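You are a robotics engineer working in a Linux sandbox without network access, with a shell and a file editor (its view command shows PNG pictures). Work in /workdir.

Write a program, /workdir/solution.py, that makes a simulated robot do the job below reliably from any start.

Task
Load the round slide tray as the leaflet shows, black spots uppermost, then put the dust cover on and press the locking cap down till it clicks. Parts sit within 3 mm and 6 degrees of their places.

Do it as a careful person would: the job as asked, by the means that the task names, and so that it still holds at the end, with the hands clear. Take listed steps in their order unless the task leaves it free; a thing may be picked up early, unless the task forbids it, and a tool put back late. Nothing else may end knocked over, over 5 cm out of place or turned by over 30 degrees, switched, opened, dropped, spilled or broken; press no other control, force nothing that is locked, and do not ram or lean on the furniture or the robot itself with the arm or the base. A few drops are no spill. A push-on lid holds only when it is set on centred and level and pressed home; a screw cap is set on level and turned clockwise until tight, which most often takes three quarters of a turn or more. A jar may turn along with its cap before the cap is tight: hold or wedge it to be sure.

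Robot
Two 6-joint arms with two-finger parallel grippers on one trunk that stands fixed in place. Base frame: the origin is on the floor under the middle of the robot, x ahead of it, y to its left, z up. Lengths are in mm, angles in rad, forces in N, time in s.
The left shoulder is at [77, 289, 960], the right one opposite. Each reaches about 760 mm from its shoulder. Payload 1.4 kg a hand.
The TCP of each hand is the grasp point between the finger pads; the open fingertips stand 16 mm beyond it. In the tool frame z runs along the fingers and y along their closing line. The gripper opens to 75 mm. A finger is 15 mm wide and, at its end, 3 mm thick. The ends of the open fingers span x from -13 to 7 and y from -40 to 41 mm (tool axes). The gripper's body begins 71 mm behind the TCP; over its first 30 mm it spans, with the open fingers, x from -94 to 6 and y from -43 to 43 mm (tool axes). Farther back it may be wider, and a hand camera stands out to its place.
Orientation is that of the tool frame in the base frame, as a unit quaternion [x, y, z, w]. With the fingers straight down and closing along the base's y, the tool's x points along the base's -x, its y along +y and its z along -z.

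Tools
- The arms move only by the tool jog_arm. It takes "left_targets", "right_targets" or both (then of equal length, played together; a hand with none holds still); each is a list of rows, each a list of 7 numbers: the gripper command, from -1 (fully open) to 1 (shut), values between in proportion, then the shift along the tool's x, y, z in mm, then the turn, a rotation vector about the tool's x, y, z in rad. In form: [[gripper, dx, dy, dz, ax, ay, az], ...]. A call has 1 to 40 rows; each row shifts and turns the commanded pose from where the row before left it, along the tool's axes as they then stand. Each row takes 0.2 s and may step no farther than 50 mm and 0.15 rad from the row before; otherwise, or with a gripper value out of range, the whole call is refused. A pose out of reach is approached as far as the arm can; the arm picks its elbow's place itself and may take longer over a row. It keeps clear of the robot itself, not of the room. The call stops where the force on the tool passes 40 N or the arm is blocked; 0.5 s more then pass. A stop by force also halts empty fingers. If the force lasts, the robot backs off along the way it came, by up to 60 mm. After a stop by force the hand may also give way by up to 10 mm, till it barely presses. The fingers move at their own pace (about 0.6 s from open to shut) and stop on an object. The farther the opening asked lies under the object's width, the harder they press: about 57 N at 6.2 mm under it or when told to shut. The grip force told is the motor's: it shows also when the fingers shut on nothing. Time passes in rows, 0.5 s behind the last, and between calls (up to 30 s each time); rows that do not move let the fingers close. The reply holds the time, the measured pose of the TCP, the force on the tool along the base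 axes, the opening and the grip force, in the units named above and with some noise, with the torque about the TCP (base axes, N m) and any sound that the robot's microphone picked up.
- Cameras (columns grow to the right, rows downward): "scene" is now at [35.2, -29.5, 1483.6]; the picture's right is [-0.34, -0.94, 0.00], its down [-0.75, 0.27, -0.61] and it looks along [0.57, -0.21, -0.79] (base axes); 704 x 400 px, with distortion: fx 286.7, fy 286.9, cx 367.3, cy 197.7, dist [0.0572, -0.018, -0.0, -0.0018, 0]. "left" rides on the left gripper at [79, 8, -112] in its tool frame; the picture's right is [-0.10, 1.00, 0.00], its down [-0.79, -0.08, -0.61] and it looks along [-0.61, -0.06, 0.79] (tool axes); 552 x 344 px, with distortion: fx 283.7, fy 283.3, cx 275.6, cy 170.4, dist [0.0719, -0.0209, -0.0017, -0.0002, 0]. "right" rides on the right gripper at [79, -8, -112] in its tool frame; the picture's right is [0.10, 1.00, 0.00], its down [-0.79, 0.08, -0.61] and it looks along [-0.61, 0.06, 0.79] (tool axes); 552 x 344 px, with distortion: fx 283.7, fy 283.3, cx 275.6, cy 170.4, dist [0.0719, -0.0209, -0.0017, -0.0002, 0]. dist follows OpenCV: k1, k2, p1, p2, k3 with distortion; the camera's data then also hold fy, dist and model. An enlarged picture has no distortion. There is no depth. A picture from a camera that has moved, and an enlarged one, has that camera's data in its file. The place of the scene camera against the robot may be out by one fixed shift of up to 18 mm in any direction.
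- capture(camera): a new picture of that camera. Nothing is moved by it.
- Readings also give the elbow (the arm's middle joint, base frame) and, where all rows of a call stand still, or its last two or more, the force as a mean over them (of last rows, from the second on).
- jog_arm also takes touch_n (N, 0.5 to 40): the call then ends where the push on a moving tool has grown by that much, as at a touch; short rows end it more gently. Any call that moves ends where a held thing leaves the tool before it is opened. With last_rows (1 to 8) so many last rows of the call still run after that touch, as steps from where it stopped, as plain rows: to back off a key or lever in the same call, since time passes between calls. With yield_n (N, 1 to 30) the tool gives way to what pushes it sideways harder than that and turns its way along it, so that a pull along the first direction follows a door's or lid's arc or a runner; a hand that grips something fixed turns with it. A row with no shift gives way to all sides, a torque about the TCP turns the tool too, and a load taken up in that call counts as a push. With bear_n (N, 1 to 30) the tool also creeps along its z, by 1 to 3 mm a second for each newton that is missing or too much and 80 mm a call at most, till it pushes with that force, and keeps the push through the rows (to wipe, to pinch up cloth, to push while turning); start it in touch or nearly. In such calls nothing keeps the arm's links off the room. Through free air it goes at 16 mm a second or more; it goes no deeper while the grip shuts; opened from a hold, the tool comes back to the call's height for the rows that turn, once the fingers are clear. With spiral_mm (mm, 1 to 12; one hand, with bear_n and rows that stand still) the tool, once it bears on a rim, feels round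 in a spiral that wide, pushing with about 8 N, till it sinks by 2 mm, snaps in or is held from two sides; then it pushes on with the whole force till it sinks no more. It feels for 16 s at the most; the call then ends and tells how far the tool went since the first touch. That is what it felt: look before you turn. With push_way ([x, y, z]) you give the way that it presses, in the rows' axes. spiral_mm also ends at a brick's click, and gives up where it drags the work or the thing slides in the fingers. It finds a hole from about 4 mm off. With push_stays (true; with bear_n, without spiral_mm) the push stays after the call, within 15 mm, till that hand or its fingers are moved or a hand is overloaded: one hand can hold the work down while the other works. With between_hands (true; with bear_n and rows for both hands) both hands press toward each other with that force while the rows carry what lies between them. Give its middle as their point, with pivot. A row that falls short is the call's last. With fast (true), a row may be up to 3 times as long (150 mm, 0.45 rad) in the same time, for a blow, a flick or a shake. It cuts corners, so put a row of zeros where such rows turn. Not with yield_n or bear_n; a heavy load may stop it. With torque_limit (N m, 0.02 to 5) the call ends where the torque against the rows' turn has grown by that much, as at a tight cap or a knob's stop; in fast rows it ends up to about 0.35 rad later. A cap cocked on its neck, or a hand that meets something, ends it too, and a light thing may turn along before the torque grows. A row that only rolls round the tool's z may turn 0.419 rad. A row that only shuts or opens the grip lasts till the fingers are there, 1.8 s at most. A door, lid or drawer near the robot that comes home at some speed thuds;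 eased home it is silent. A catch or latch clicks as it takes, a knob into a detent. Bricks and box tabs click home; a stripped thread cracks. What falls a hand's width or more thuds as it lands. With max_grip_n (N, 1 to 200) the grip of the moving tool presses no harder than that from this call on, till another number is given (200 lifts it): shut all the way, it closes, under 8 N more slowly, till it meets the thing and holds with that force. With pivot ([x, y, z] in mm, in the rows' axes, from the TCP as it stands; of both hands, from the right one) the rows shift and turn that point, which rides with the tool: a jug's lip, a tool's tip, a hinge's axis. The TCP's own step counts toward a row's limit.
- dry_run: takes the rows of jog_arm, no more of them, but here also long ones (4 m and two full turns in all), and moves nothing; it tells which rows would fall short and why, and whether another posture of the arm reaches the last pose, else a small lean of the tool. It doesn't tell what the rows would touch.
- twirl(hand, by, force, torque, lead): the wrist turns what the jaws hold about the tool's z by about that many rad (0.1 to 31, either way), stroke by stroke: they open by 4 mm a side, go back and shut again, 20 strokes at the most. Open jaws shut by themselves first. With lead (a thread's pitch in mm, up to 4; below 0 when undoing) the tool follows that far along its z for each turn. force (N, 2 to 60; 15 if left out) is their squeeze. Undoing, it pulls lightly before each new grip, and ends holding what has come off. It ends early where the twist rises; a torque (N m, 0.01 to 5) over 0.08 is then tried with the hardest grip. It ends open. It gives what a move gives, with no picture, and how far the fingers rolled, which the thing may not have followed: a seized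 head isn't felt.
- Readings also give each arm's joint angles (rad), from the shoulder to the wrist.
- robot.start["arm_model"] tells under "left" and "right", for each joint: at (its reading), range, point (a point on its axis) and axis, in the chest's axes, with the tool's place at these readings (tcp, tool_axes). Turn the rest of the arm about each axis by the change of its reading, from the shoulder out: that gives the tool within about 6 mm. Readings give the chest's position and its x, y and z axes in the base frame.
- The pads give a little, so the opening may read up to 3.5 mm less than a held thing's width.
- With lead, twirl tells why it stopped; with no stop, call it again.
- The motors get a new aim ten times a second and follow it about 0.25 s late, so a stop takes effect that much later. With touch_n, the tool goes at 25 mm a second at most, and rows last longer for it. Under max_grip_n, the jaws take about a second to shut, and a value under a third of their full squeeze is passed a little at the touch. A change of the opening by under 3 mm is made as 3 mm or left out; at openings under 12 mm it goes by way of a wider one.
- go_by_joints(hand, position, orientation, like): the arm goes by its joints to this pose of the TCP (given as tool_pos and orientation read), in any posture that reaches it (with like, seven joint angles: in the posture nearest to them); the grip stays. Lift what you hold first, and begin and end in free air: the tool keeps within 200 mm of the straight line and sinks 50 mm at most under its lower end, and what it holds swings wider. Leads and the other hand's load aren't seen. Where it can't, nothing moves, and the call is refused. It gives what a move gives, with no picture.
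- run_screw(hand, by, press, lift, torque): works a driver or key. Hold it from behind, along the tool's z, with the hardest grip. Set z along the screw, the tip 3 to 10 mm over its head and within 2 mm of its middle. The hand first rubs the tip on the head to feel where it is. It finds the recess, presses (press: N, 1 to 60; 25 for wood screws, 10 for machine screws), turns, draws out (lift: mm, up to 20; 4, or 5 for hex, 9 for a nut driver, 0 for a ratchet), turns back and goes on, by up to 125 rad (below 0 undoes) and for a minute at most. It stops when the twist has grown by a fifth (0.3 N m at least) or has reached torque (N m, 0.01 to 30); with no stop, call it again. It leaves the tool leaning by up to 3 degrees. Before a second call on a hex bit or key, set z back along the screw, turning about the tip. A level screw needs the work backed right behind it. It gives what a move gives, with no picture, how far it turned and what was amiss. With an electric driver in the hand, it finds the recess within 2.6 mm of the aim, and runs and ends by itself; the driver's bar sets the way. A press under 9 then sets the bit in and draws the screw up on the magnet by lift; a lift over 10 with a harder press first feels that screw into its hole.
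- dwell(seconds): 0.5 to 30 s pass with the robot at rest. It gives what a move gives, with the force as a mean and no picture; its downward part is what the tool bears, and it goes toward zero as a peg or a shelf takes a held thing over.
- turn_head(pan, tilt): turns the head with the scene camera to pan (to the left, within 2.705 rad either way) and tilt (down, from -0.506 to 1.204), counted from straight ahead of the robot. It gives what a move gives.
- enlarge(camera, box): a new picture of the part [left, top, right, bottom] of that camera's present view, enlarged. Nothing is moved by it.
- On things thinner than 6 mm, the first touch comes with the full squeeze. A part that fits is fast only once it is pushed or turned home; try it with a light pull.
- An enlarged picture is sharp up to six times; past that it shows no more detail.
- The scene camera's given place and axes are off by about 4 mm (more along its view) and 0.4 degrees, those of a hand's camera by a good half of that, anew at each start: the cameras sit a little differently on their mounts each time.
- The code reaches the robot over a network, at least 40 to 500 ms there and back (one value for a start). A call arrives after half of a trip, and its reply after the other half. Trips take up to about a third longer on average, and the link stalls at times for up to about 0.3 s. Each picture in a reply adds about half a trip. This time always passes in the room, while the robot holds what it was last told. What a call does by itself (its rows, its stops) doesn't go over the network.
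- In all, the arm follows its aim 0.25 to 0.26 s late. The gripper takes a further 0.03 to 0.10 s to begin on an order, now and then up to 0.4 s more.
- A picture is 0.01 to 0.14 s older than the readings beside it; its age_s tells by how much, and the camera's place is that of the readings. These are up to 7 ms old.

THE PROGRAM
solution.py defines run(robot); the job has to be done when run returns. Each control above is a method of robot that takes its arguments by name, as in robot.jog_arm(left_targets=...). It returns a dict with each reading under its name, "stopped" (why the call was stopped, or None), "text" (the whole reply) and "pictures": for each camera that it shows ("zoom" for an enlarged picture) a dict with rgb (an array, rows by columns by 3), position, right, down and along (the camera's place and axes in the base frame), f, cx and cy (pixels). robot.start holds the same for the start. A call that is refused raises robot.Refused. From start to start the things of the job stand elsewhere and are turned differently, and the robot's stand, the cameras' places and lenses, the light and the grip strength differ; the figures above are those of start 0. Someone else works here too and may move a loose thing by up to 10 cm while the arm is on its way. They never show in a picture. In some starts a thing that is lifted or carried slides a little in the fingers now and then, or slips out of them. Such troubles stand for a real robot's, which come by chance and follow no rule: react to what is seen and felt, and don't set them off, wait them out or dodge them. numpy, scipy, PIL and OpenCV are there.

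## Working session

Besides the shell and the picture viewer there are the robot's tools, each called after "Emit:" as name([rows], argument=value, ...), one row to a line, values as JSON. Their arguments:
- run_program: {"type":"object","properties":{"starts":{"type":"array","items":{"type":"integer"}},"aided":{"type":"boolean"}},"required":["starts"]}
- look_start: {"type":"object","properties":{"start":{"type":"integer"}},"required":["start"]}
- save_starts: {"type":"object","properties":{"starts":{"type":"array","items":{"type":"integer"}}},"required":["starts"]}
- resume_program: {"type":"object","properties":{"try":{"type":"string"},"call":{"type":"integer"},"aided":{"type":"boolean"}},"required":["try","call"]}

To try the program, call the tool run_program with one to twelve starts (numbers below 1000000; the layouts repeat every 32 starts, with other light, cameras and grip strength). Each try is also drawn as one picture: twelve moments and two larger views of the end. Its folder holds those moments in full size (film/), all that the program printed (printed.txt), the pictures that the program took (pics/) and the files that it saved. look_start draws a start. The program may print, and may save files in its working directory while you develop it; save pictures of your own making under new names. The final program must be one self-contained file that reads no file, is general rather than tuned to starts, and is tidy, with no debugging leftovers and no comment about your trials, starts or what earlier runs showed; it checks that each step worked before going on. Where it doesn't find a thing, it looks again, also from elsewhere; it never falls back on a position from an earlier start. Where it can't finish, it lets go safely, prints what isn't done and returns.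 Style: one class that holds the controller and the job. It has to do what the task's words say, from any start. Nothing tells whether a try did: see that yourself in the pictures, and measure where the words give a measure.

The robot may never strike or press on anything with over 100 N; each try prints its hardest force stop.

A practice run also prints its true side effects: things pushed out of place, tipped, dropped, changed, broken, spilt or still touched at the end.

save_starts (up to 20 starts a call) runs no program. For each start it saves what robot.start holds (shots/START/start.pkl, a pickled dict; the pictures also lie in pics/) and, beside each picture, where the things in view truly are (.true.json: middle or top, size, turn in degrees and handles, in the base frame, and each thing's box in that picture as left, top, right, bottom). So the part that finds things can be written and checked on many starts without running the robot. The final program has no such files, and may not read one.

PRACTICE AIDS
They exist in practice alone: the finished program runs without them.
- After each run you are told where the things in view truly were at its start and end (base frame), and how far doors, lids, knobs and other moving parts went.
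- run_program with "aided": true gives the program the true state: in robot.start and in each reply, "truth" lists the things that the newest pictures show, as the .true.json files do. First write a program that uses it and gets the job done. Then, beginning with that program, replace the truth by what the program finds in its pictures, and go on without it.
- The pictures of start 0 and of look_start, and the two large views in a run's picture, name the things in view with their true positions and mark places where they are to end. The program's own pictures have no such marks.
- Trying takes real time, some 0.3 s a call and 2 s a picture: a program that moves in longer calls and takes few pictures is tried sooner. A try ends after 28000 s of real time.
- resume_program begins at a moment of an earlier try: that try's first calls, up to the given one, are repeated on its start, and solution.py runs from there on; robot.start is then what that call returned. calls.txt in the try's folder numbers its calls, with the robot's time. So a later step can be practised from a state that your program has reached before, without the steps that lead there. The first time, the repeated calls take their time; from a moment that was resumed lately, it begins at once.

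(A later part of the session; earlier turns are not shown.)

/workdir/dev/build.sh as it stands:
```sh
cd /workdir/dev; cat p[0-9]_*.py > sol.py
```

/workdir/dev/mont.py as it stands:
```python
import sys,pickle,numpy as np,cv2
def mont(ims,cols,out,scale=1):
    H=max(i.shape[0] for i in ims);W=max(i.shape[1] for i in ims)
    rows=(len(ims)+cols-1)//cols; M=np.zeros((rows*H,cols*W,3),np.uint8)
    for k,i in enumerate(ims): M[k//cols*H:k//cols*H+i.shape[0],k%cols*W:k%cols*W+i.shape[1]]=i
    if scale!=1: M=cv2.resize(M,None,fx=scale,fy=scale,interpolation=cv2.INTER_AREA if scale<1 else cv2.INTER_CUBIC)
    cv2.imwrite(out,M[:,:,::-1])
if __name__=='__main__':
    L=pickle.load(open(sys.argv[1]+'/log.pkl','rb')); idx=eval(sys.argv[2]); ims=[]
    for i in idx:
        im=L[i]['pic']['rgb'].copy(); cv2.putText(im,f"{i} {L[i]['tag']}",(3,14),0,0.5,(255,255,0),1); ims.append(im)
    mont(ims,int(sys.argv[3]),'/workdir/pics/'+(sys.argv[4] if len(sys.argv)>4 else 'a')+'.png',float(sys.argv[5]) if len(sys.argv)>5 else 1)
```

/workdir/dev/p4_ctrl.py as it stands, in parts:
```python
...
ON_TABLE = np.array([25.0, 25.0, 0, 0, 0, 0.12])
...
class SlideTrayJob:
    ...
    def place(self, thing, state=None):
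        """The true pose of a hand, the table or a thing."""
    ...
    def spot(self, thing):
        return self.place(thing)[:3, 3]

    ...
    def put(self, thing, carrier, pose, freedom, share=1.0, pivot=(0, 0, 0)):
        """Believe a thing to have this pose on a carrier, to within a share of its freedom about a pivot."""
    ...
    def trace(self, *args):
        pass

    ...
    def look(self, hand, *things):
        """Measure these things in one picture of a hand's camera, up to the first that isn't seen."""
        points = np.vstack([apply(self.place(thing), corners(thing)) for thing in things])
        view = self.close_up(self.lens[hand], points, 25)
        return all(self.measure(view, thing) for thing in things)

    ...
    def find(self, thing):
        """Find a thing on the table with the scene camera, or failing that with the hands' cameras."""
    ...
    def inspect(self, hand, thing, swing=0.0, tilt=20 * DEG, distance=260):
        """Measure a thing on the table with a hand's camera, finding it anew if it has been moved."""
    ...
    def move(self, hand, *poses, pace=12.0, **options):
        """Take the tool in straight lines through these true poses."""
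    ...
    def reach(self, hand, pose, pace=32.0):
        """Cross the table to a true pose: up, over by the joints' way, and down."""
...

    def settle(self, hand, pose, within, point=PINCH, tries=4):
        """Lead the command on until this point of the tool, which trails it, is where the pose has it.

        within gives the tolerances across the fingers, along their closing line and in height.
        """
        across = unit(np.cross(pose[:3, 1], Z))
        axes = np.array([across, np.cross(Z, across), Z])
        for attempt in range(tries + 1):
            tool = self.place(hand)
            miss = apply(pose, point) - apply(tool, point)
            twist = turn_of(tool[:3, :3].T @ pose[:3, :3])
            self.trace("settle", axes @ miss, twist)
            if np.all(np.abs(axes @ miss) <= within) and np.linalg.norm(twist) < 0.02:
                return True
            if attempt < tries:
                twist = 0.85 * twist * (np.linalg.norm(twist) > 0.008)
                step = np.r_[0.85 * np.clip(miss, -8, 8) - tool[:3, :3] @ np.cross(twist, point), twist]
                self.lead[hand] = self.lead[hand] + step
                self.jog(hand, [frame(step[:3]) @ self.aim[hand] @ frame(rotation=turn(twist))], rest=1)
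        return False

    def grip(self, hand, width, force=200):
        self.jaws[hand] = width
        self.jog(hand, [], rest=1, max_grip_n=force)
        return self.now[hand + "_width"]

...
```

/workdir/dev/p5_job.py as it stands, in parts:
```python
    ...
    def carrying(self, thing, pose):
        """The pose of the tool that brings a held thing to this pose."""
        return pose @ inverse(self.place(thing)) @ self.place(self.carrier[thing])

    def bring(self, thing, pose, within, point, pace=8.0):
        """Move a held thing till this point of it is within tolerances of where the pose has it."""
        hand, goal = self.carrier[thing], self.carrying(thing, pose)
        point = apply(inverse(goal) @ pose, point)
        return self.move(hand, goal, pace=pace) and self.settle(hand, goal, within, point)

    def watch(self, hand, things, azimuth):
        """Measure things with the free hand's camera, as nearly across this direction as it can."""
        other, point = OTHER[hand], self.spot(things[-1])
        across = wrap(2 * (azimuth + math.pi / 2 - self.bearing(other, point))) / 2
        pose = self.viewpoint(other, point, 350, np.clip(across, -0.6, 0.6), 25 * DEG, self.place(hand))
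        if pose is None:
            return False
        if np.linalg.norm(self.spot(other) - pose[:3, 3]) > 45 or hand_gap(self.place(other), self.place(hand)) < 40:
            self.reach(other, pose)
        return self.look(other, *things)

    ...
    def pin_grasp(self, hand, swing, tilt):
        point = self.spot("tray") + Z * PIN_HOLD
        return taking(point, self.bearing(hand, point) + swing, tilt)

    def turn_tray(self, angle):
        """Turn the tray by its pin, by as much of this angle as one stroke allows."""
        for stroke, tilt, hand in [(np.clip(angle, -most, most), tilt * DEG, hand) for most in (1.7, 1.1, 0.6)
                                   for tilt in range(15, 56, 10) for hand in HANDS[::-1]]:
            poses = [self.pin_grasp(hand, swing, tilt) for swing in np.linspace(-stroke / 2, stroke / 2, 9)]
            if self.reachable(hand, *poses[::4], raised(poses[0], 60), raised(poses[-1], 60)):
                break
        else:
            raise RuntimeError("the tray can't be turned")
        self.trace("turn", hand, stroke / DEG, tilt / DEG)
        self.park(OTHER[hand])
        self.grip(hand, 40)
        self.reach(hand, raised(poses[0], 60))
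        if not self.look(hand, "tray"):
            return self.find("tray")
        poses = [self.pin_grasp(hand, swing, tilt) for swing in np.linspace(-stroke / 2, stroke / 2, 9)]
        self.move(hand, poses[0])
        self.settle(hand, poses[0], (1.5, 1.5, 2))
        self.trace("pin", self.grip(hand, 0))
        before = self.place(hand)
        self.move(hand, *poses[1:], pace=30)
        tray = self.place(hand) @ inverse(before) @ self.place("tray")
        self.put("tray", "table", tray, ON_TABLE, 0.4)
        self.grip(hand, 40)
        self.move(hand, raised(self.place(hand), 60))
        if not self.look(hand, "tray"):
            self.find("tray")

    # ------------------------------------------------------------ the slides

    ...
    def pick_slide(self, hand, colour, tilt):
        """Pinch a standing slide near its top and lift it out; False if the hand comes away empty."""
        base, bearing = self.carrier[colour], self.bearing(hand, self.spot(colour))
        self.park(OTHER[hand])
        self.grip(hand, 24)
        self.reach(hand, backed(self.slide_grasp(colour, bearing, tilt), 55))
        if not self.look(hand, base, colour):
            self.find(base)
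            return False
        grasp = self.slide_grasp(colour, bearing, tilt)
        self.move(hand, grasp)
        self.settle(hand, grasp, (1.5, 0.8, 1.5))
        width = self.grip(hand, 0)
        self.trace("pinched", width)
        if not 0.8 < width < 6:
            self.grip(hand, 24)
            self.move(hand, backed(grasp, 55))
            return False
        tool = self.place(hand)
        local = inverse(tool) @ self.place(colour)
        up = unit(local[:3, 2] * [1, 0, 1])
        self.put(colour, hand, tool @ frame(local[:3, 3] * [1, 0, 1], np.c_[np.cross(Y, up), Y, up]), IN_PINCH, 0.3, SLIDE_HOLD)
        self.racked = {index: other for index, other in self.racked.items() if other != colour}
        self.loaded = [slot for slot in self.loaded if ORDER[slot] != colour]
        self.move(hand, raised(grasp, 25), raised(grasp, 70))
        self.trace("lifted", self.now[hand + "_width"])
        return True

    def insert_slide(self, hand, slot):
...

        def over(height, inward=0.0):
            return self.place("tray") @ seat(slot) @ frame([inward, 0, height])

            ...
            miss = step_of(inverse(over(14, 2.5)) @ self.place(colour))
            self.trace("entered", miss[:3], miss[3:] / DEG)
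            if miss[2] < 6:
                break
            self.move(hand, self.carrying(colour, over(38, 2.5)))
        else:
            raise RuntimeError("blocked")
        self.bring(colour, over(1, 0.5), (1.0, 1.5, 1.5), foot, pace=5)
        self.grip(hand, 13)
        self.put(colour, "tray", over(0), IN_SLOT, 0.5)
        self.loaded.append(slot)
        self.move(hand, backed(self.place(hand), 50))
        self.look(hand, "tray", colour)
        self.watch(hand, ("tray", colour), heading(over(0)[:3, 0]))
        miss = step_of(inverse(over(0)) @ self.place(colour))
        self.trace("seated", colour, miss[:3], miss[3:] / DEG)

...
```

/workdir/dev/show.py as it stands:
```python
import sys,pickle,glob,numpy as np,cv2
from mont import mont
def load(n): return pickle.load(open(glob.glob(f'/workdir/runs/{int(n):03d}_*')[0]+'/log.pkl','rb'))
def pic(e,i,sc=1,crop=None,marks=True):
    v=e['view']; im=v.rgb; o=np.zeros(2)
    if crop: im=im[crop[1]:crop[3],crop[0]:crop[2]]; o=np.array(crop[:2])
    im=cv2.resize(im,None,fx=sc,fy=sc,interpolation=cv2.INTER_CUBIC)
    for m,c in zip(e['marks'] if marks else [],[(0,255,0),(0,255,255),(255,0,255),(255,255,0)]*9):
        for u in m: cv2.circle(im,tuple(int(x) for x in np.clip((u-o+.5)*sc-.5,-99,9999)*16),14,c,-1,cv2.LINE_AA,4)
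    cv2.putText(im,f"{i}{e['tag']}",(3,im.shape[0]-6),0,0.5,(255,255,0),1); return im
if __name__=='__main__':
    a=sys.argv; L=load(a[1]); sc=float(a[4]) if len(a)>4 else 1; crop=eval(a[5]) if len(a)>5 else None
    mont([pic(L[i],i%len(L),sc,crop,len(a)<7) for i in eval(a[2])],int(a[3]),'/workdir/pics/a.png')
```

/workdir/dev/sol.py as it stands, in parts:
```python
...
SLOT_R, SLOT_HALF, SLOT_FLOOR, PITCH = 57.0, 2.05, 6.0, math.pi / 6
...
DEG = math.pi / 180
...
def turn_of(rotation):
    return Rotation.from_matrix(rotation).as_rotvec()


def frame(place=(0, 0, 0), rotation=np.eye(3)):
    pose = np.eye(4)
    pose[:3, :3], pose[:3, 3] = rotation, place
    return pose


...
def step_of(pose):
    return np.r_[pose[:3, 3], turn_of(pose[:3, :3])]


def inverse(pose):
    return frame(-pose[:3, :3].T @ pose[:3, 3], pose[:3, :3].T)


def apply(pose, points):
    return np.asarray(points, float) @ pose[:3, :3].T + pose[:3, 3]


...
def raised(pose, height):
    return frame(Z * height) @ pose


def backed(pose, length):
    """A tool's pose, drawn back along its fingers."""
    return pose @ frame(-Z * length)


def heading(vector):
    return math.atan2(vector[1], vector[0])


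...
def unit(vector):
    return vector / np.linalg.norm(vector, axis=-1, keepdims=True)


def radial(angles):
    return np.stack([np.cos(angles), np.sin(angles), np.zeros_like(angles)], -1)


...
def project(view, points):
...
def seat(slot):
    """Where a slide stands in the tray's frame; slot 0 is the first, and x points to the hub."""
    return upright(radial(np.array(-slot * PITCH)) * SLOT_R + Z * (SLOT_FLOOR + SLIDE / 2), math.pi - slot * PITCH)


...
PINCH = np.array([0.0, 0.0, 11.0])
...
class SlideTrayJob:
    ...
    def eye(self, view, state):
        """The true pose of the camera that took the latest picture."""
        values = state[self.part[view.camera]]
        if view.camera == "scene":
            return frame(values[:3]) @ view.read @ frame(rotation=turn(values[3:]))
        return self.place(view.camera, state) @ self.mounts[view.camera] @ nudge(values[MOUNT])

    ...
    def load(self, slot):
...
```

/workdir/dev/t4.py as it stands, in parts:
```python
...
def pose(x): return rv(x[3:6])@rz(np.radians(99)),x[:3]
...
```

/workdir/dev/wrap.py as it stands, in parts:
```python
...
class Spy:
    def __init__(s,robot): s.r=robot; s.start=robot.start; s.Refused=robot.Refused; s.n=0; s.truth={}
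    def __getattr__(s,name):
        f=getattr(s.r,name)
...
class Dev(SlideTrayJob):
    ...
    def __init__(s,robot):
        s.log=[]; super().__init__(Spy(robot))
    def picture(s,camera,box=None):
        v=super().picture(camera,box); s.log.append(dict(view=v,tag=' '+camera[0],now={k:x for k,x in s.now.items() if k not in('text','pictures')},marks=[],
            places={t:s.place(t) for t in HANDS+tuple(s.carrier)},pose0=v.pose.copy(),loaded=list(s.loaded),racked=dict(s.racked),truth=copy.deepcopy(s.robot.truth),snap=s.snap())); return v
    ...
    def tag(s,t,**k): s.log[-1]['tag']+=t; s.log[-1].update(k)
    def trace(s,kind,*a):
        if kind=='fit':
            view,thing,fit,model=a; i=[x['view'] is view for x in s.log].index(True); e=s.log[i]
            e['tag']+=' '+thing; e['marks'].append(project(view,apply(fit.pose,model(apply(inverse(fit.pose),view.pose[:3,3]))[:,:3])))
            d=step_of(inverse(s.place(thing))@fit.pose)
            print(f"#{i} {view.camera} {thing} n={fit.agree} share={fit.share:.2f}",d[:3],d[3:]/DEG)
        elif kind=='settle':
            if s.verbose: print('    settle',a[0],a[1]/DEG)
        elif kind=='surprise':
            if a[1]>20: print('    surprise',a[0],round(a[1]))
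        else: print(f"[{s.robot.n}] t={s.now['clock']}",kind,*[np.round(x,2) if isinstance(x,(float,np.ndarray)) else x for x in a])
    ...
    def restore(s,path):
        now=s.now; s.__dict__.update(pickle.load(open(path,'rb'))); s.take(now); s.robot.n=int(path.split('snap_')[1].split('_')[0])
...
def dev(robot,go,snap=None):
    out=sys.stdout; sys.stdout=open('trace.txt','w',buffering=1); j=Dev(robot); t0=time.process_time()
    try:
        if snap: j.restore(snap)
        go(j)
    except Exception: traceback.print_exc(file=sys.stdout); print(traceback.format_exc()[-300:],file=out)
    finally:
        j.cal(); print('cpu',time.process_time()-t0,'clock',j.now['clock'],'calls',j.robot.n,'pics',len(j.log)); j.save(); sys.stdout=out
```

```bash
cd /workdir; cat runs/015_start5/trace.txt
```

```text
reach    8.5 [-0.11  0.03  1.17] [0.64 0.79 2.31] [-2.17 -0.62 -7.53  6.12 -1.81 -1.92]
dwell    9.6 [-0.11  0.03  1.17] [0.64 0.79 2.31] [-2.17 -0.59 -7.56  6.13 -1.82 -1.92]
dwell   10.7 [-0.11  0.03  1.17] [0.69 0.7  2.31] [-2.03 -0.23 -8.19  6.41 -1.75 -1.8 ]
dwell   11.9 [-0.11  0.03  1.17] [0.69 0.7  2.31] [-2.03 -0.23 -8.19  6.41 -1.75 -1.8 ]
dwell   13.0 [-0.11  0.03  1.17] [0.69 0.7  2.31] [-2.03 -0.23 -8.19  6.41 -1.75 -1.8 ]
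z-1     14.0 [-0.11  0.03 -0.33] [0.79 0.53 3.31] [ -1.75   0.28 -13.04  10.77  -1.61  -1.55]
z-1     15.1 [-0.11  0.03 -1.83] [0.99 0.18 2.71] [-1.74  0.04 -9.86  6.35 -3.3  -1.75]
z-1     16.1 [-0.11  0.03 -3.33] [-0.14  0.34  0.91] [-0.94  1.38 -6.81  7.9  -1.42 -0.46]
z-1     17.1 [-0.11  0.03 -4.83] [0.44 0.33 2.71] [-1.15 -1.22 -8.11  7.42 -1.31 -1.03]
z-1     18.1 [-0.11  0.03 -6.33] [0.18 0.18 1.91] [-1.06 -0.22 -7.22  7.25 -2.22 -0.58]
z-1     19.2 [-0.11  0.03 -7.83] [ 0.43 -0.26  2.51] [-0.01 -0.46 -8.64  7.33 -0.76 -0.02]
z-1     20.2 [-0.11  0.03 -9.33] [-0.48 -0.09  1.31] [-0.18 -2.64 -0.74  3.31 -2.31 -1.66]
dwell   21.4 [-0.11  0.03 -9.33] [-0.48 -0.09  1.31] [-0.18 -2.64 -0.74  3.31 -2.31 -1.66]
dwell   22.5 [-0.11  0.03 -9.33] [-0.48 -0.09  1.31] [-0.18 -2.64 -0.74  3.31 -2.31 -1.66]
dwell   23.6 [-0.11  0.03 -9.33] [-0.48 -0.09  1.21] [-0.18 -2.6  -0.41  2.94 -2.31 -1.66]
z1      24.6 [-0.11  0.03 -7.83] [-0.6  -0.27  0.11] [ 0.26 -2.46  3.72 -1.26 -2.09 -1.27]
z1      25.7 [-0.11  0.03 -6.33] [-0.36 -0.48 -1.09] [ 0.53 -0.61  5.29 -4.65 -1.96 -1.03]
z1      26.7 [-0.11  0.03 -4.83] [ 0.24 -0.13 -0.69] [-0.49  1.4   0.28 -1.8  -1.94 -0.07]
z1      27.7 [-0.11  0.03 -3.33] [-0.08  0.03 -1.09] [-0.62 -0.21  4.65 -4.56 -2.   -0.18]
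z1      28.8 [-0.11  0.03 -1.83] [-0.45  0.27 -2.29] [-0.63  1.02  6.5  -4.98 -1.27 -0.19]
z1      29.8 [-0.11  0.03 -0.33] [ 0.13  0.26 -1.09] [-1.2   0.37  3.65 -4.22 -2.28 -0.7 ]
z1      30.8 [-0.11  0.03  1.17] [-0.4   0.19 -1.09] [-0.86  2.89 -2.06  3.37 -2.85 -1.89]
dwell   32.0 [-0.11  0.03  1.17] [-0.4   0.19 -1.09] [-0.86  2.89 -2.06  3.37 -2.85 -1.89]
dwell   33.1 [-0.11  0.03  1.17] [-0.4   0.19 -0.99] [-0.86  2.87 -2.42  3.75 -2.85 -1.89]
dwell   34.2 [-0.11  0.03  1.17] [-0.35  0.1  -0.99] [-0.72  3.23 -3.05  4.03 -2.78 -1.76]
a1      35.3 [1.39 0.03 1.17] [-0.7  -0.5   1.41] [ 0.78 -3.01 -0.48  3.53 -1.32  1.05]
a1      36.3 [2.89 0.03 1.17] [ 0.17 -0.4   2.41] [-0.17 -2.18 -5.03  4.47 -2.52  0.21]
a1      37.3 [4.39 0.03 1.17] [-0.42 -0.57  2.51] [ 0.9  -7.33  4.2  -1.68 -1.06  0.21]
a1      38.4 [5.89 0.03 1.17] [ 0.15 -0.76  2.21] [ 0.94 -4.19  0.   -0.62 -1.04  0.24]
a1      39.4 [7.39 0.03 1.17] [-0.21 -1.14  2.21] [ 1.88 -5.39  2.1  -1.4  -0.59  1.06]
a1      40.4 [8.89 0.03 1.17] [ 0.19 -1.43  1.91] [ 2.57 -5.01  3.26 -4.56  1.22  3.16]
a1      41.5 [10.39  0.03  1.17] [ 0.71 -1.53  2.31] [ 2.1  -0.04 -7.6   2.95 -0.48  1.26]
dwell   42.6 [10.39  0.03  1.17] [ 0.71 -1.53  2.31] [ 2.1  -0.04 -7.6   2.95 -0.48  1.26]
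dwell   43.7 [10.39  0.03  1.17] [ 0.71 -1.53  2.31] [ 2.1  -0.04 -7.6   2.95 -0.48  1.26]
dwell   44.8 [10.39  0.03  1.17] [ 0.71 -1.53  2.31] [ 2.1  -0.04 -7.6   2.95 -0.48  1.26]
a-1     45.9 [8.89 0.03 1.17] [ 0.26 -1.74 -0.79] [  2.85   7.3  -10.55   6.19   0.41   2.89]
a-1     46.9 [7.39 0.03 1.17] [-0.36 -0.88 -3.09] [  1.64  12.28 -12.4   10.44  -0.16   0.91]
a-1     47.9 [5.89 0.03 1.17] [-0.72 -0.46 -2.09] [ 1.39  7.48 -7.31  8.43  1.17  2.19]
a-1     49.0 [4.39 0.03 1.17] [-0.6  -0.67 -3.09] [ 1.38 10.61 -9.35  9.04 -0.3   0.69]
a-1     50.0 [2.89 0.03 1.17] [-0.11 -0.11 -3.19] [  0.    12.06 -11.41   9.46  -0.94  -0.53]
a-1     51.0 [1.39 0.03 1.17] [-0.69  0.08 -3.29] [-0.39 10.83 -9.35 10.3  -2.09 -0.51]
a-1     52.0 [-0.11  0.03  1.17] [-0.53  0.   -2.99] [-0.59  8.64 -5.95  6.42 -3.42 -2.56]
dwell   53.1 [-0.11  0.03  1.17] [-0.58  0.09 -2.99] [-0.73  8.27 -5.32  6.14 -3.49 -2.68]
dwell   54.3 [-0.11  0.03  1.17] [-0.58  0.09 -2.99] [-0.73  8.27 -5.32  6.14 -3.49 -2.68]
dwell   55.4 [-0.11  0.03  1.17] [-0.58  0.09 -2.99] [-0.73  8.27 -5.32  6.14 -3.49 -2.68]
c1      56.4 [-0.11  1.53  1.17] [-0.23 -0.41 -2.99] [ 1.02  9.72 -7.44  6.26  1.    1.87]
c1      57.4 [-0.11  3.03  1.17] [-0.76 -0.59 -3.39] [ 1.34  9.56 -6.13  6.87 -0.29  0.63]
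c1      58.5 [-0.11  4.53  1.17] [-0.87 -0.31 -2.69] [ 1.81  7.63 -5.23  7.19  3.1   2.18]
c1      59.5 [-0.11  6.03  1.17] [-0.58  0.09 -2.79] [ 0.52 10.26 -9.87 10.73  1.58  1.39]
c1      60.5 [-0.11  7.53  1.17] [-0.46 -0.42 -2.99] [ 1.81  9.77 -7.67  7.48  3.15  2.17]
c1      61.5 [-0.11  9.03  1.17] [-0.22 -0.74 -2.99] [  2.31  11.34 -10.37   8.65   3.41   2.6 ]
c1      62.6 [-0.11 10.53  1.17] [ 0.18 -1.32 -3.19] [  3.6   12.17 -10.46   6.35   4.98   3.37]
dwell   63.7 [-0.11 10.53  1.17] [ 0.18 -1.32 -3.19] [  3.6   12.17 -10.46   6.35   4.98   3.37]
dwell   64.8 [-0.11 10.53  1.17] [ 0.13 -1.23 -3.19] [ 3.45 11.82 -9.85  6.08  4.91  3.24]
dwell   66.0 [-0.11 10.53  1.17] [ 0.13 -1.23 -3.19] [ 3.45 11.82 -9.85  6.08  4.91  3.24]
c-1     67.0 [-0.11  9.03  1.17] [-0.16 -0.24 -2.89] [ 1.65  9.03 -6.24  5.05  4.04  1.64]
c-1     68.0 [-0.11  7.53  1.17] [-0.5   0.25 -3.09] [ 0.9   6.37 -0.74  1.62  3.14 -1.45]
c-1     69.0 [-0.11  6.03  1.17] [-0.45  0.86 -2.79] [-0.94  4.55  1.43  0.12  0.56 -2.71]
c-1     70.1 [-0.11  4.53  1.17] [-0.09  0.14 -1.39] [-0.    3.95 -2.37  1.98 -0.28 -3.74]
c-1     71.1 [-0.11  3.03  1.17] [0.54 0.96 0.11] [-1.87  0.39 -0.79 -0.61 -0.5  -3.89]
c-1     72.1 [-0.11  1.53  1.17] [ 0.29 -0.11  0.51] [-0.18 -1.05  0.44 -1.67 -1.38 -2.61]
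c-1     73.2 [-0.11  0.03  1.17] [0.41 0.77 0.91] [-1.99 -1.83  0.23 -0.91 -2.26 -4.19]
dwell   74.3 [-0.11  0.03  1.17] [0.41 0.77 0.91] [-1.99 -1.83  0.23 -0.91 -2.26 -4.19]
dwell   75.5 [-0.11  0.03  1.17] [0.41 0.77 0.91] [-1.99 -1.83  0.23 -0.91 -2.26 -4.19]
dwell   76.6 [-0.11  0.03  1.17] [0.46 0.69 0.91] [-1.85 -1.47 -0.39 -0.63 -2.19 -4.07]
Z-1     78.0 [ -0.11   0.03 -13.83] [0.99 0.18 3.11] [ -1.19   1.   -13.53  10.6   -1.34  -1.06]
dwell   79.6 [ -0.11   0.03 -13.83] [0.9  0.13 3.01] [ -1.04   0.72 -12.65  10.03  -1.26  -0.93]
Z1      81.1 [-0.11  0.03  1.17] [-0.15 -0.25 -1.99] [-0.16  4.95 -2.06  1.39 -2.51 -1.27]
dwell   82.7 [-0.11  0.03  1.17] [-0.15 -0.25 -1.99] [-0.16  4.95 -2.06  1.39 -2.51 -1.27]
A1      84.1 [14.89  0.03  1.17] [ 0.79 -1.66  1.01] [ 2.84  2.51 -7.36  1.72  2.09  3.98]
dwell   85.7 [14.89  0.03  1.17] [ 0.79 -1.66  1.11] [ 2.84  2.52 -7.77  2.12  2.09  3.98]
A-1     87.2 [-0.11  0.03  1.17] [-0.08  0.83 -2.09] [-2.07  6.87 -5.73  5.57 -3.18 -4.83]
dwell   88.8 [-0.11  0.03  1.17] [-0.13  0.92 -1.99] [-2.21  6.48 -5.45  5.67 -3.25 -4.95]
C1      90.3 [-0.11 15.03  1.17] [-0.63 -0.62 -3.59] [ 2.96 10.42 -6.57  6.74  5.52  2.75]
dwell   91.9 [-0.11 15.03  1.17] [-0.63 -0.62 -3.59] [ 2.96 10.42 -6.57  6.74  5.52  2.75]
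C-1     93.3 [-0.11  0.03  1.17] [-0.42  0.41  2.51] [-1.05 -8.54  6.15 -2.64 -2.54 -3.37]
dwell   95.0 [-0.11  0.03  1.17] [-0.45  0.27  2.71] [-0.75 -8.56  5.39 -1.83 -2.4  -3.12]
Z-1     96.4 [ -0.11   0.03 -13.83] [0.05 0.8  4.31] [-1.85 -4.67 -8.55 11.22 -1.66 -1.65]
dwell   98.1 [ -0.11   0.03 -13.83] [0.05 0.8  4.21] [-1.85 -4.63 -8.23 10.85 -1.66 -1.65]
Z-1     99.5 [ -0.11   0.03 -28.83] [-0.27  0.15  3.91] [-0.4  -5.79 -5.09  9.07 -0.95 -0.36]
dwell  101.1 [ -0.11   0.03 -28.83] [-0.27  0.15  3.81] [-0.4  -5.73 -4.81  8.72 -0.95 -0.36]
Z-1    102.5 [ -0.11   0.03 -43.83] [-0.15 -0.25  5.31] [ 0.11 -9.66 -3.07  7.8  -1.44 -0.49]
dwell  104.2 [ -0.11   0.03 -43.83] [-0.15 -0.25  5.21] [ 0.11 -9.57 -2.81  7.46 -1.44 -0.49]
left off [0. 0. 0. 0. 0. 0.] gain% [0. 0. 0. 0. 0. 0.] foot [0. 0. 0.] mount [0. 0. 0.] [0. 0. 0.]
right off [0. 0. 0. 0. 0. 0.] gain% [0. 0. 0. 0. 0. 0.] foot [0. 0. 0.] mount [0. 0. 0.] [0. 0. 0.]
scene [0. 0. 0.] table [0.]
cpu 0.27796751599999997 clock 104.2 calls 84 pics 0
```

```bash
cd /workdir; cat > solution.py <<'E'
import sys; sys.path.insert(0,'/workdir/dev')
from wrap import *
def go(j):
    h='left'
    for sw,tl in ((0,0),(0,35),(45,20)):
        j.inspect(h,'tray',sw*DEG,tl*DEG,230)
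        T=j.place('tray'); eye=apply(inverse(T),j.eye(j.lens[h],j.state)[:3,3])
        k=int(round(-heading(eye)/PITCH))
        for slot,r in ((k,31),(k,83),(k+6,83),(k+3,31),(k+3,83)):
            v=j.lens[h]; v.pose=j.eye(v,j.state)
            u=project(v,apply(T,radial(np.array(-slot*PITCH))*r+Z*30))
            b=np.r_[np.clip(u-[46,29],0,[552-92,344-58])]
            j.picture(h,np.r_[b,b+[92,58]].astype(int).tolist()); j.tag(f' {slot} {r}',slot=slot,r=r)
def run(robot): dev(robot,go,'/workdir/runs/014_start5/snap_28_slot0.pkl')
E
head -32 runs/014_start5/calls.txt | tail -6
```

```text
27 49.8 s capture
28 54.9 s jog_arm
29 56.3 s jog_arm
30 61.3 s jog_arm
31 61.5 s capture
32 63.9 s jog_arm
```

Emit:
resume_program(try="runs/014_start5", call=28)

```text
start 5: the program crashed; ended at 55 s after 0 calls; force stops 0; side effects: none; picture: runs/016_start5/film.png
truly, at the start (base frame, mm): round slide tray middle [493.0, -115.0, 784.0], turned -48.0 degrees; blue slide middle [516.0, 155.0, 771.0], turned -103.0 degrees; yellow slide middle [541.0, 260.0, 771.0], turned -103.0 degrees; red slide middle [499.0, 85.0, 771.0], turned -103.0 degrees; white slide middle [558.0, 330.0, 771.0], turned -103.0 degrees; green slide middle [533.0, 225.0, 771.0], turned -103.0 degrees; orange slide middle [508.0, 120.0, 771.0], turned -103.0 degrees; purple slide middle [550.0, 295.0, 771.0], turned -103.0 degrees; pink slide middle [525.0, 190.0, 771.0], turned -103.0 degrees; dust cover middle [495.0, -363.0, 757.0], turned 97.0 degrees; locking cap middle [633.0, -343.0, 750.0], turned -44.0 degrees; black divider middle [444.0, 630.0, 756.0], turned -90.0 degrees; front cover middle [535.0, 630.0, 756.0], turned -90.0 degrees; yellow ticket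 pad middle [448.0, 800.0, 758.0], turned -90.0 degrees; ribbed board middle [535.0, 715.0, 747.0], turned -90.0 degrees; slide sorter middle [529.0, 207.0, 751.0], turned -103.0 degrees
truly, at the end (base frame, mm): round slide tray middle [493.0, -115.0, 784.0], turned -48.0 degrees; blue slide middle [516.0, 155.0, 771.0], turned -103.0 degrees; yellow slide middle [541.0, 260.0, 771.0], turned -103.0 degrees; red slide middle [499.0, 85.0, 771.0], turned -103.0 degrees; white slide middle [558.0, 330.0, 771.0], turned -103.0 degrees; green slide middle [533.0, 225.0, 771.0], turned -103.0 degrees; orange slide middle [508.0, 120.0, 771.0], turned -103.0 degrees; purple slide middle [550.0, 295.0, 771.0], turned -103.0 degrees; pink slide middle [525.0, 190.0, 771.0], turned -103.0 degrees; dust cover middle [495.0, -363.0, 757.0], turned 97.0 degrees; locking cap middle [633.0, -343.0, 750.0], turned -44.0 degrees; black divider middle [444.0, 630.0, 756.0], turned -90.0 degrees
Traceback (most recent call last):
  File "solution.py", line 14, in run
    def run(robot): dev(robot,go,'/workdir/runs/014_start5/snap_28_slot0.pkl')
                    ~~~^^^^^^^^^^^^^^^^^^^^^^^^^^^^^^^^^^^^^^^^^^^^^^^^^^^^^^^
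  File "/workdir/dev/wrap.py", line 55, in dev
    out=sys.stdout; sys.stdout=open('trace.txt','w',buffering=1); j=Dev(robot); t0=time.process_time()
                                                                    ~~~^^^^^^^
  File "/workdir/dev/wrap.py", line 19, in __init__
    s.log=[]; super().__init__(Spy(robot))
              ~~~~~~~~~~~~~~~~^^^^^^^^^^^^
  File "/workdir/dev/sol.py", line 651, in __init__
    self.lens = {hand: make_view(robot.start["pictures"][hand]) for hand in HANDS}
                                 ~~~~~~~~~~~~~~~~~~~~~~~^^^^^^
KeyError: 'left'
```

```bash
cd /workdir/dev; python3 - <<'E'
s=open('wrap.py').read()
s=s.replace('''    def __init__(s,robot):
        s.log=[]; super().__init__(Spy(robot))''','''    def __init__(s,robot,snap=None):
        s.log=[]
        if snap: s.robot=Spy(robot); s.now=robot.start; s.restore(snap)
        else: super().__init__(Spy(robot))''')
s=s.replace("j=Dev(robot); t0","j=Dev(robot,snap); t0").replace("        if snap: j.restore(snap)\n","")
open('wrap.py','w').write(s)
E
```

```text
(no output)
```

Emit:
resume_program(try="runs/014_start5", call=28)

```text
start 5: the program ran to its end; ended at 69 s after 21 calls; force stops 0; side effects: none; picture: runs/017_start5/film.png
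truly, at the start (base frame, mm): round slide tray middle [493.0, -115.0, 784.0], turned -48.0 degrees; blue slide middle [516.0, 155.0, 771.0], turned -103.0 degrees; yellow slide middle [541.0, 260.0, 771.0], turned -103.0 degrees; red slide middle [499.0, 85.0, 771.0], turned -103.0 degrees; white slide middle [558.0, 330.0, 771.0], turned -103.0 degrees; green slide middle [533.0, 225.0, 771.0], turned -103.0 degrees; orange slide middle [508.0, 120.0, 771.0], turned -103.0 degrees; purple slide middle [550.0, 295.0, 771.0], turned -103.0 degrees; pink slide middle [525.0, 190.0, 771.0], turned -103.0 degrees; dust cover middle [495.0, -363.0, 757.0], turned 97.0 degrees; locking cap middle [633.0, -343.0, 750.0], turned -44.0 degrees; black divider middle [444.0, 630.0, 756.0], turned -90.0 degrees; front cover middle [535.0, 630.0, 756.0], turned -90.0 degrees; yellow ticket pad middle [448.0, 800.0, 758.0], turned -90.0 degrees; ribbed board middle [535.0, 715.0, 747.0], turned -90.0 degrees; slide sorter middle [529.0, 207.0, 751.0], turned -103.0 degrees
truly, at the end (base frame, mm): round slide tray middle [493.0, -115.0, 784.0], turned -48.0 degrees; yellow slide middle [541.0, 260.0, 771.0], turned -103.0 degrees; red slide middle [499.0, 85.0, 771.0], turned -103.0 degrees; white slide middle [558.0, 330.0, 771.0], turned -103.0 degrees; purple slide middle [550.0, 295.0, 771.0], turned -103.0 degrees; dust cover middle [495.0, -363.0, 757.0], turned 97.0 degrees; locking cap middle [633.0, -343.0, 750.0], turned -44.0 degrees; slide sorter middle [529.0, 207.0, 751.0], turned -103.0 degrees; slide leaflet middle [763.0, 138.0, 873.0], turned -91.0 degrees; type leaflet middle [786.0, -325.0, 873.0], turned 90.0 degrees
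```

```bash
cd /workdir/dev; cat ../runs/017_start5/trace.txt | head; cat > t21.py <<'E'
from show import *
from sol import *
import copy
L=load(17); ims=[]
for i,e in enumerate(L):
    if 'slot' not in e: continue
    v=copy.copy(e['view']); v.rgb=(255*(v.rgb/255.)**0.45).astype(np.uint8); T=e['places']['tray']
    out=radial(np.array(-e['slot']*PITCH)); ac=np.cross(Z,out); e=dict(e); e['view']=v
    ts=np.linspace(-7,7,8)
    sets=[(31.2,30),(31.2,32),(29,32),(28,33)] if e['r']<50 else [(83,30),(83,32),(85,32),(88,32)]
    e['marks']=[project(v,apply(T,out*r+Z*z+np.outer(ts,ac))) for r,z in sets]
    for m in e['marks']: pass
    im=v.rgb.copy()
    for m,c in zip(e['marks'],[(0,255,0),(0,255,255),(255,0,255),(255,255,0)]):
        for u in m: cv2.circle(im,tuple(int(x) for x in u),2,c,-1)
    cv2.putText(im,f"{i}{e['tag']}",(3,im.shape[0]-6),0,0.6,(255,255,0),1); ims.append(im)
print(ims[0].shape)
mont([ims[k] for k in (0,5,10,1,6,11,2,7,12,3,8,4)],3,'/workdir/pics/a.png')
E
python3 t21.py
```

```text
#0 left tray n=284 share=0.97 [0.7 0.  0.2] [-0. -0.  0.]
#6 left tray n=281 share=0.97 [-0.1 -0.1  0. ] [-0. -0.  0.]
#12 left tray n=271 share=0.95 [-0.1 -0.6  0. ] [-0. -0.  0.]
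left off [-0.1  0.1  0.1  0.9  0.1 -6.1] gain% [-0.3  0.4 -0.2 -0.1  0.1  0. ] foot [19.2 -3.   0.4] mount [-0.   0.6  1. ] [ 0.  -0.1 -0. ]
right off [ 0.5  0.3 -0.2 -0.7  3.1 -2. ] gain% [ 0.4 -0.1 -0.   0.3  0.3  0.1] foot [10.8  5.4 -0.5] mount [ 1.7 -0.9 -0.7] [-0.1  0.1 -0. ]
scene [-4.7 -4.3  4. ] table [-0.1]
cpu 0.611821589 clock 67.9 calls 49 pics 18
(347, 552, 3)
```

View /workdir/pics/a.png

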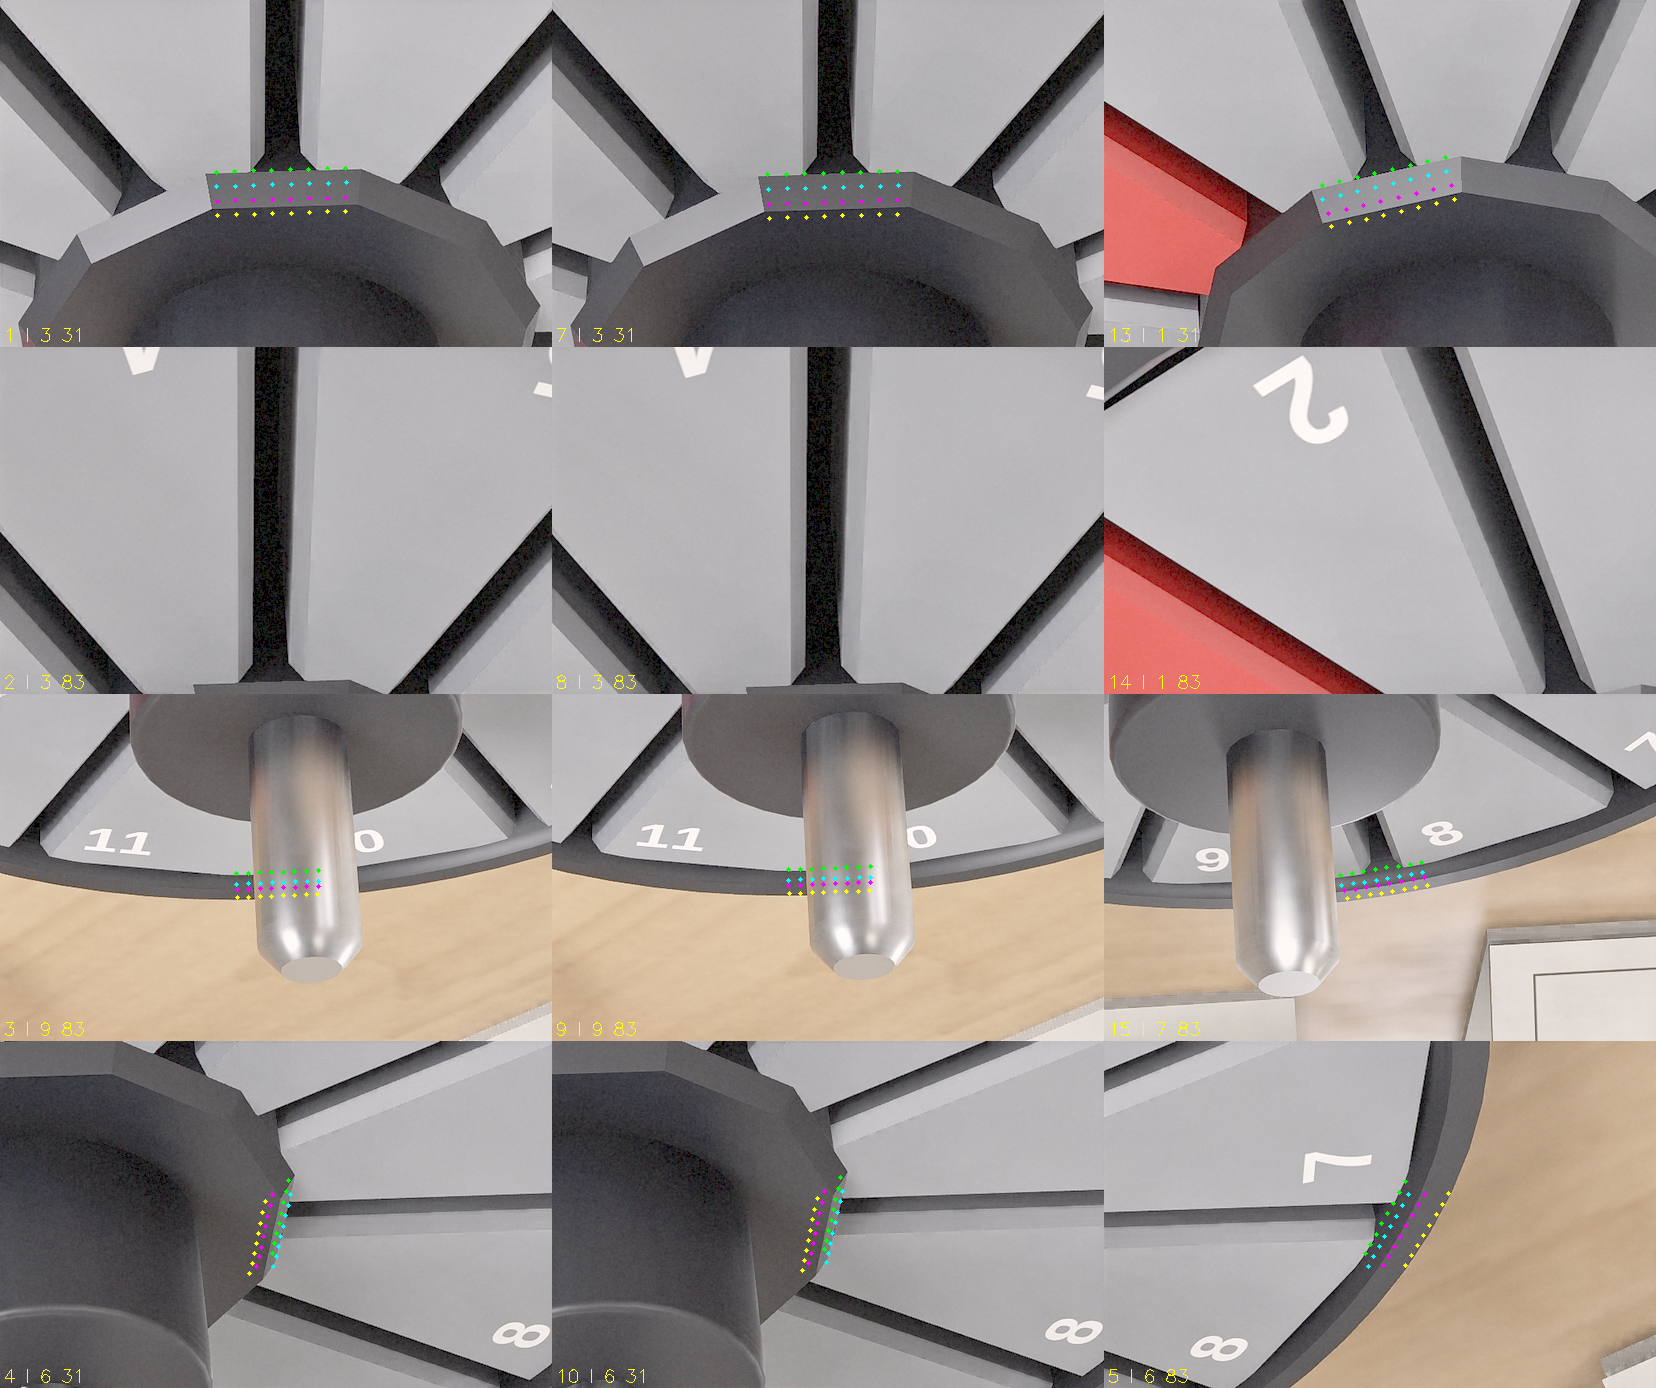

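```bash
cd /workdir/dev
python3 - <<'E'
s=open('p4_ctrl.py').read()
a=s.index("    def settle(self"); b=s.index("    def grip(self")
s=s[:a]+'''    def settle(self, hand, pose, within, gaps=(14, 6), point=PINCH, back=Z):
        """Bring a point of the tool to where the pose has it, within (across, closing line, height).

        The tool trails its command by the joints' friction, which stays alike while they keep their
        direction; so it halts at these gaps before the pose to learn how far the command must lead.
        """
        across = unit(np.cross(pose[:3, 1], Z))
        axes = np.array([across, np.cross(Z, across), Z])
        for gap in (*gaps, 0, 0, 0, 0):
            goal = frame(back * gap) @ pose
            if not self.move(hand, goal, rest=1):
                return False
            tool = self.place(hand)
            miss = axes @ (apply(goal, point) - apply(tool, point))
            twist = turn_of(tool[:3, :3].T @ goal[:3, :3])
            self.trace("settle", gap, miss, twist)
            if not gap and np.all(np.abs(miss) <= within) and np.linalg.norm(twist) < 0.022:
                return True
            miss = np.clip(miss, -8, 8) * (1 if gap else np.abs(miss) > np.array(within) * 0.6)
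            self.lead[hand] = self.lead[hand] + 0.75 * np.r_[miss @ axes - tool[:3, :3] @ np.cross(twist, point), twist]
        return False

'''+s[b:]
open('p4_ctrl.py','w').write(s)
s=open('p5_job.py').read()
a=s.index("    def bring(self"); b=s.index("    def watch(self")
s=s[:a]+'''    def bring(self, thing, pose, within, gaps, point):
        """Lower a held thing till this point of it is within tolerances of where the pose has it."""
        goal = self.carrying(thing, pose)
        return self.settle(self.carrier[thing], goal, within, gaps, apply(inverse(goal) @ pose, point))

'''+s[b:]
a=s.index("        self.reach(hand, raised(poses[0], 60))"); b=s.index("    # ------------------------------------------------------------ the slides")
s=s[:a]+'''        self.reach(hand, backed(poses[0], 80))
        if not self.look(hand, "tray"):
            return self.find("tray")
        poses = [self.pin_grasp(hand, swing, tilt) for swing in np.linspace(-stroke / 2, stroke / 2, 9)]
        self.settle(hand, poses[0], (2, 2, 2.5), (25,), back=-poses[0][:3, 2])
        self.trace("pin", self.grip(hand, 0))
        before = self.place(hand)
        for lift in range(14, 40, 5):
            self.move(hand, raised(poses[0], lift), rest=1)
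            self.trace("rise", lift, self.spot(hand) - before[:3, 3])
            if self.spot(hand)[2] > before[2, 3] + 3:
                break
        self.move(hand, *(raised(pose, lift) for pose in poses[1:]), pace=30)
        self.trace("rise", lift, apply(self.place(hand), PINCH) - apply(before, PINCH))
        self.move(hand, poses[-1], pace=6)
        self.put("tray", "table", self.place(hand) @ inverse(before) @ self.place("tray"), ON_TABLE, 0.4)
        self.grip(hand, 40)
        self.move(hand, backed(self.place(hand), 60))
        self.inspect(hand, "tray", stroke / 2)

'''+s[b:]
s=s.replace("raised(poses[0], 60), raised(poses[-1], 60))","backed(poses[0], 80), backed(poses[-1], 60))")
s=s.replace('''        self.move(hand, grasp)
        self.settle(hand, grasp, (1.5, 0.8, 1.5))
''','''        self.settle(hand, grasp, (2.0, 1.0, 2.0), (22, 8), back=-grasp[:3, 2])
''')
a=s.index("        def over(height, inward"); b=s.index("        self.grip(hand, 13)")
s=s[:a]+'''        def over(height):
            return raised(self.place("tray") @ seat(slot), height)

        self.reach(hand, self.carrying(colour, over(100)))
        if not self.look(hand, "tray", colour):
            raise RuntimeError("lost at the tray")
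        for _ in range(3):
            self.bring(colour, over(40), (9, 9, 9), (12,), foot)
            self.watch(hand, ("tray", colour), heading(over(0)[:3, 0]))
            self.look(hand, "tray", colour)
            self.bring(colour, over(29), (1.2, 0.7, 2.5), (5,), foot)
            self.move(hand, self.carrying(colour, over(14)), pace=5)
            miss = step_of(inverse(over(14)) @ self.place(colour))
            self.trace("entered", miss[:3], miss[3:] / DEG)
            if miss[2] < 6:
                break
        else:
            raise RuntimeError("blocked")
        self.bring(colour, over(0.5), (3, 3, 1.5), (), foot)
'''+s[b:]
open('p5_job.py','w').write(s)
s=open('wrap.py').read()
s=s.replace("print('    settle',a[0],a[1]/DEG)","print('    settle',a[0],a[1],a[2]/DEG)")
open('wrap.py','w').write(s)
E
sh build.sh
cat > /workdir/solution.py <<'E'
import sys; sys.path.insert(0,'/workdir/dev')
from wrap import *
def go(j):
    for slot in range(4): j.load(slot)
def run(robot): dev(robot,go,'/workdir/runs/014_start5/snap_28_slot0.pkl')
E
```

```text
(no output)
```

Emit:
resume_program(try="runs/014_start5", call=28)

```text
start 5: the program ran to its end; ended at 229 s after 111 calls; force stops 0; side effects: talk slide red is still touched; picture: runs/018_start5/film.png
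truly, at the start (base frame, mm): round slide tray middle [493.0, -115.0, 784.0], turned -48.0 degrees; blue slide middle [516.0, 155.0, 771.0], turned -103.0 degrees; yellow slide middle [541.0, 260.0, 771.0], turned -103.0 degrees; red slide middle [499.0, 85.0, 771.0], turned -103.0 degrees; white slide middle [558.0, 330.0, 771.0], turned -103.0 degrees; green slide middle [533.0, 225.0, 771.0], turned -103.0 degrees; orange slide middle [508.0, 120.0, 771.0], turned -103.0 degrees; purple slide middle [550.0, 295.0, 771.0], turned -103.0 degrees; pink slide middle [525.0, 190.0, 771.0], turned -103.0 degrees; dust cover middle [495.0, -363.0, 757.0], turned 97.0 degrees; locking cap middle [633.0, -343.0, 750.0], turned -44.0 degrees; black divider middle [444.0, 630.0, 756.0], turned -90.0 degrees; front cover middle [535.0, 630.0, 756.0], turned -90.0 degrees; yellow ticket pad middle [448.0, 800.0, 758.0], turned -90.0 degrees; ribbed board middle [535.0, 715.0, 747.0], turned -90.0 degrees; slide sorter middle [529.0, 207.0, 751.0], turned -103.0 degrees
truly, at the end (base frame, mm): round slide tray middle [466.0, -111.0, 784.0], turned -113.0 degrees; blue slide middle [413.0, -89.0, 771.0], turned -113.0 degrees; yellow slide middle [432.0, -65.0, 771.0], turned -143.0 degrees; red slide middle [463.0, -59.0, 799.0], turned -173.0 degrees; white slide middle [558.0, 329.0, 771.0], turned -103.0 degrees; green slide middle [533.0, 224.0, 771.0], turned -103.0 degrees; orange slide middle [508.0, 119.0, 771.0], turned -103.0 degrees; purple slide middle [549.0, 294.0, 771.0], turned -103.0 degrees; pink slide middle [524.0, 189.0, 771.0], turned -103.0 degrees; dust cover middle [495.0, -363.0, 757.0], turned 97.0 degrees; locking cap middle [633.0, -343.0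, 750.0], turned -44.0 degrees; slide sorter middle [529.0, 207.0, 751.0], turned -103.0 degrees; slide leaflet middle [763.0, 138.0, 873.0], turned -91.0 degrees; type leaflet middle [786.0, -325.0, 873.0], turned 90.0 degrees
t)
                                  ~~~~~~~~~~~~^^^^^^
  File "/workdir/dev/sol.py", line 1225, in load
    return self.insert_slide(hand, slot)
           ~~~~~~~~~~~~~~~~~^^^^^^^^^^^^
  File "/workdir/dev/sol.py", line 1205, in insert_slide
    raise RuntimeError("blocked")
RuntimeError: blocked
```

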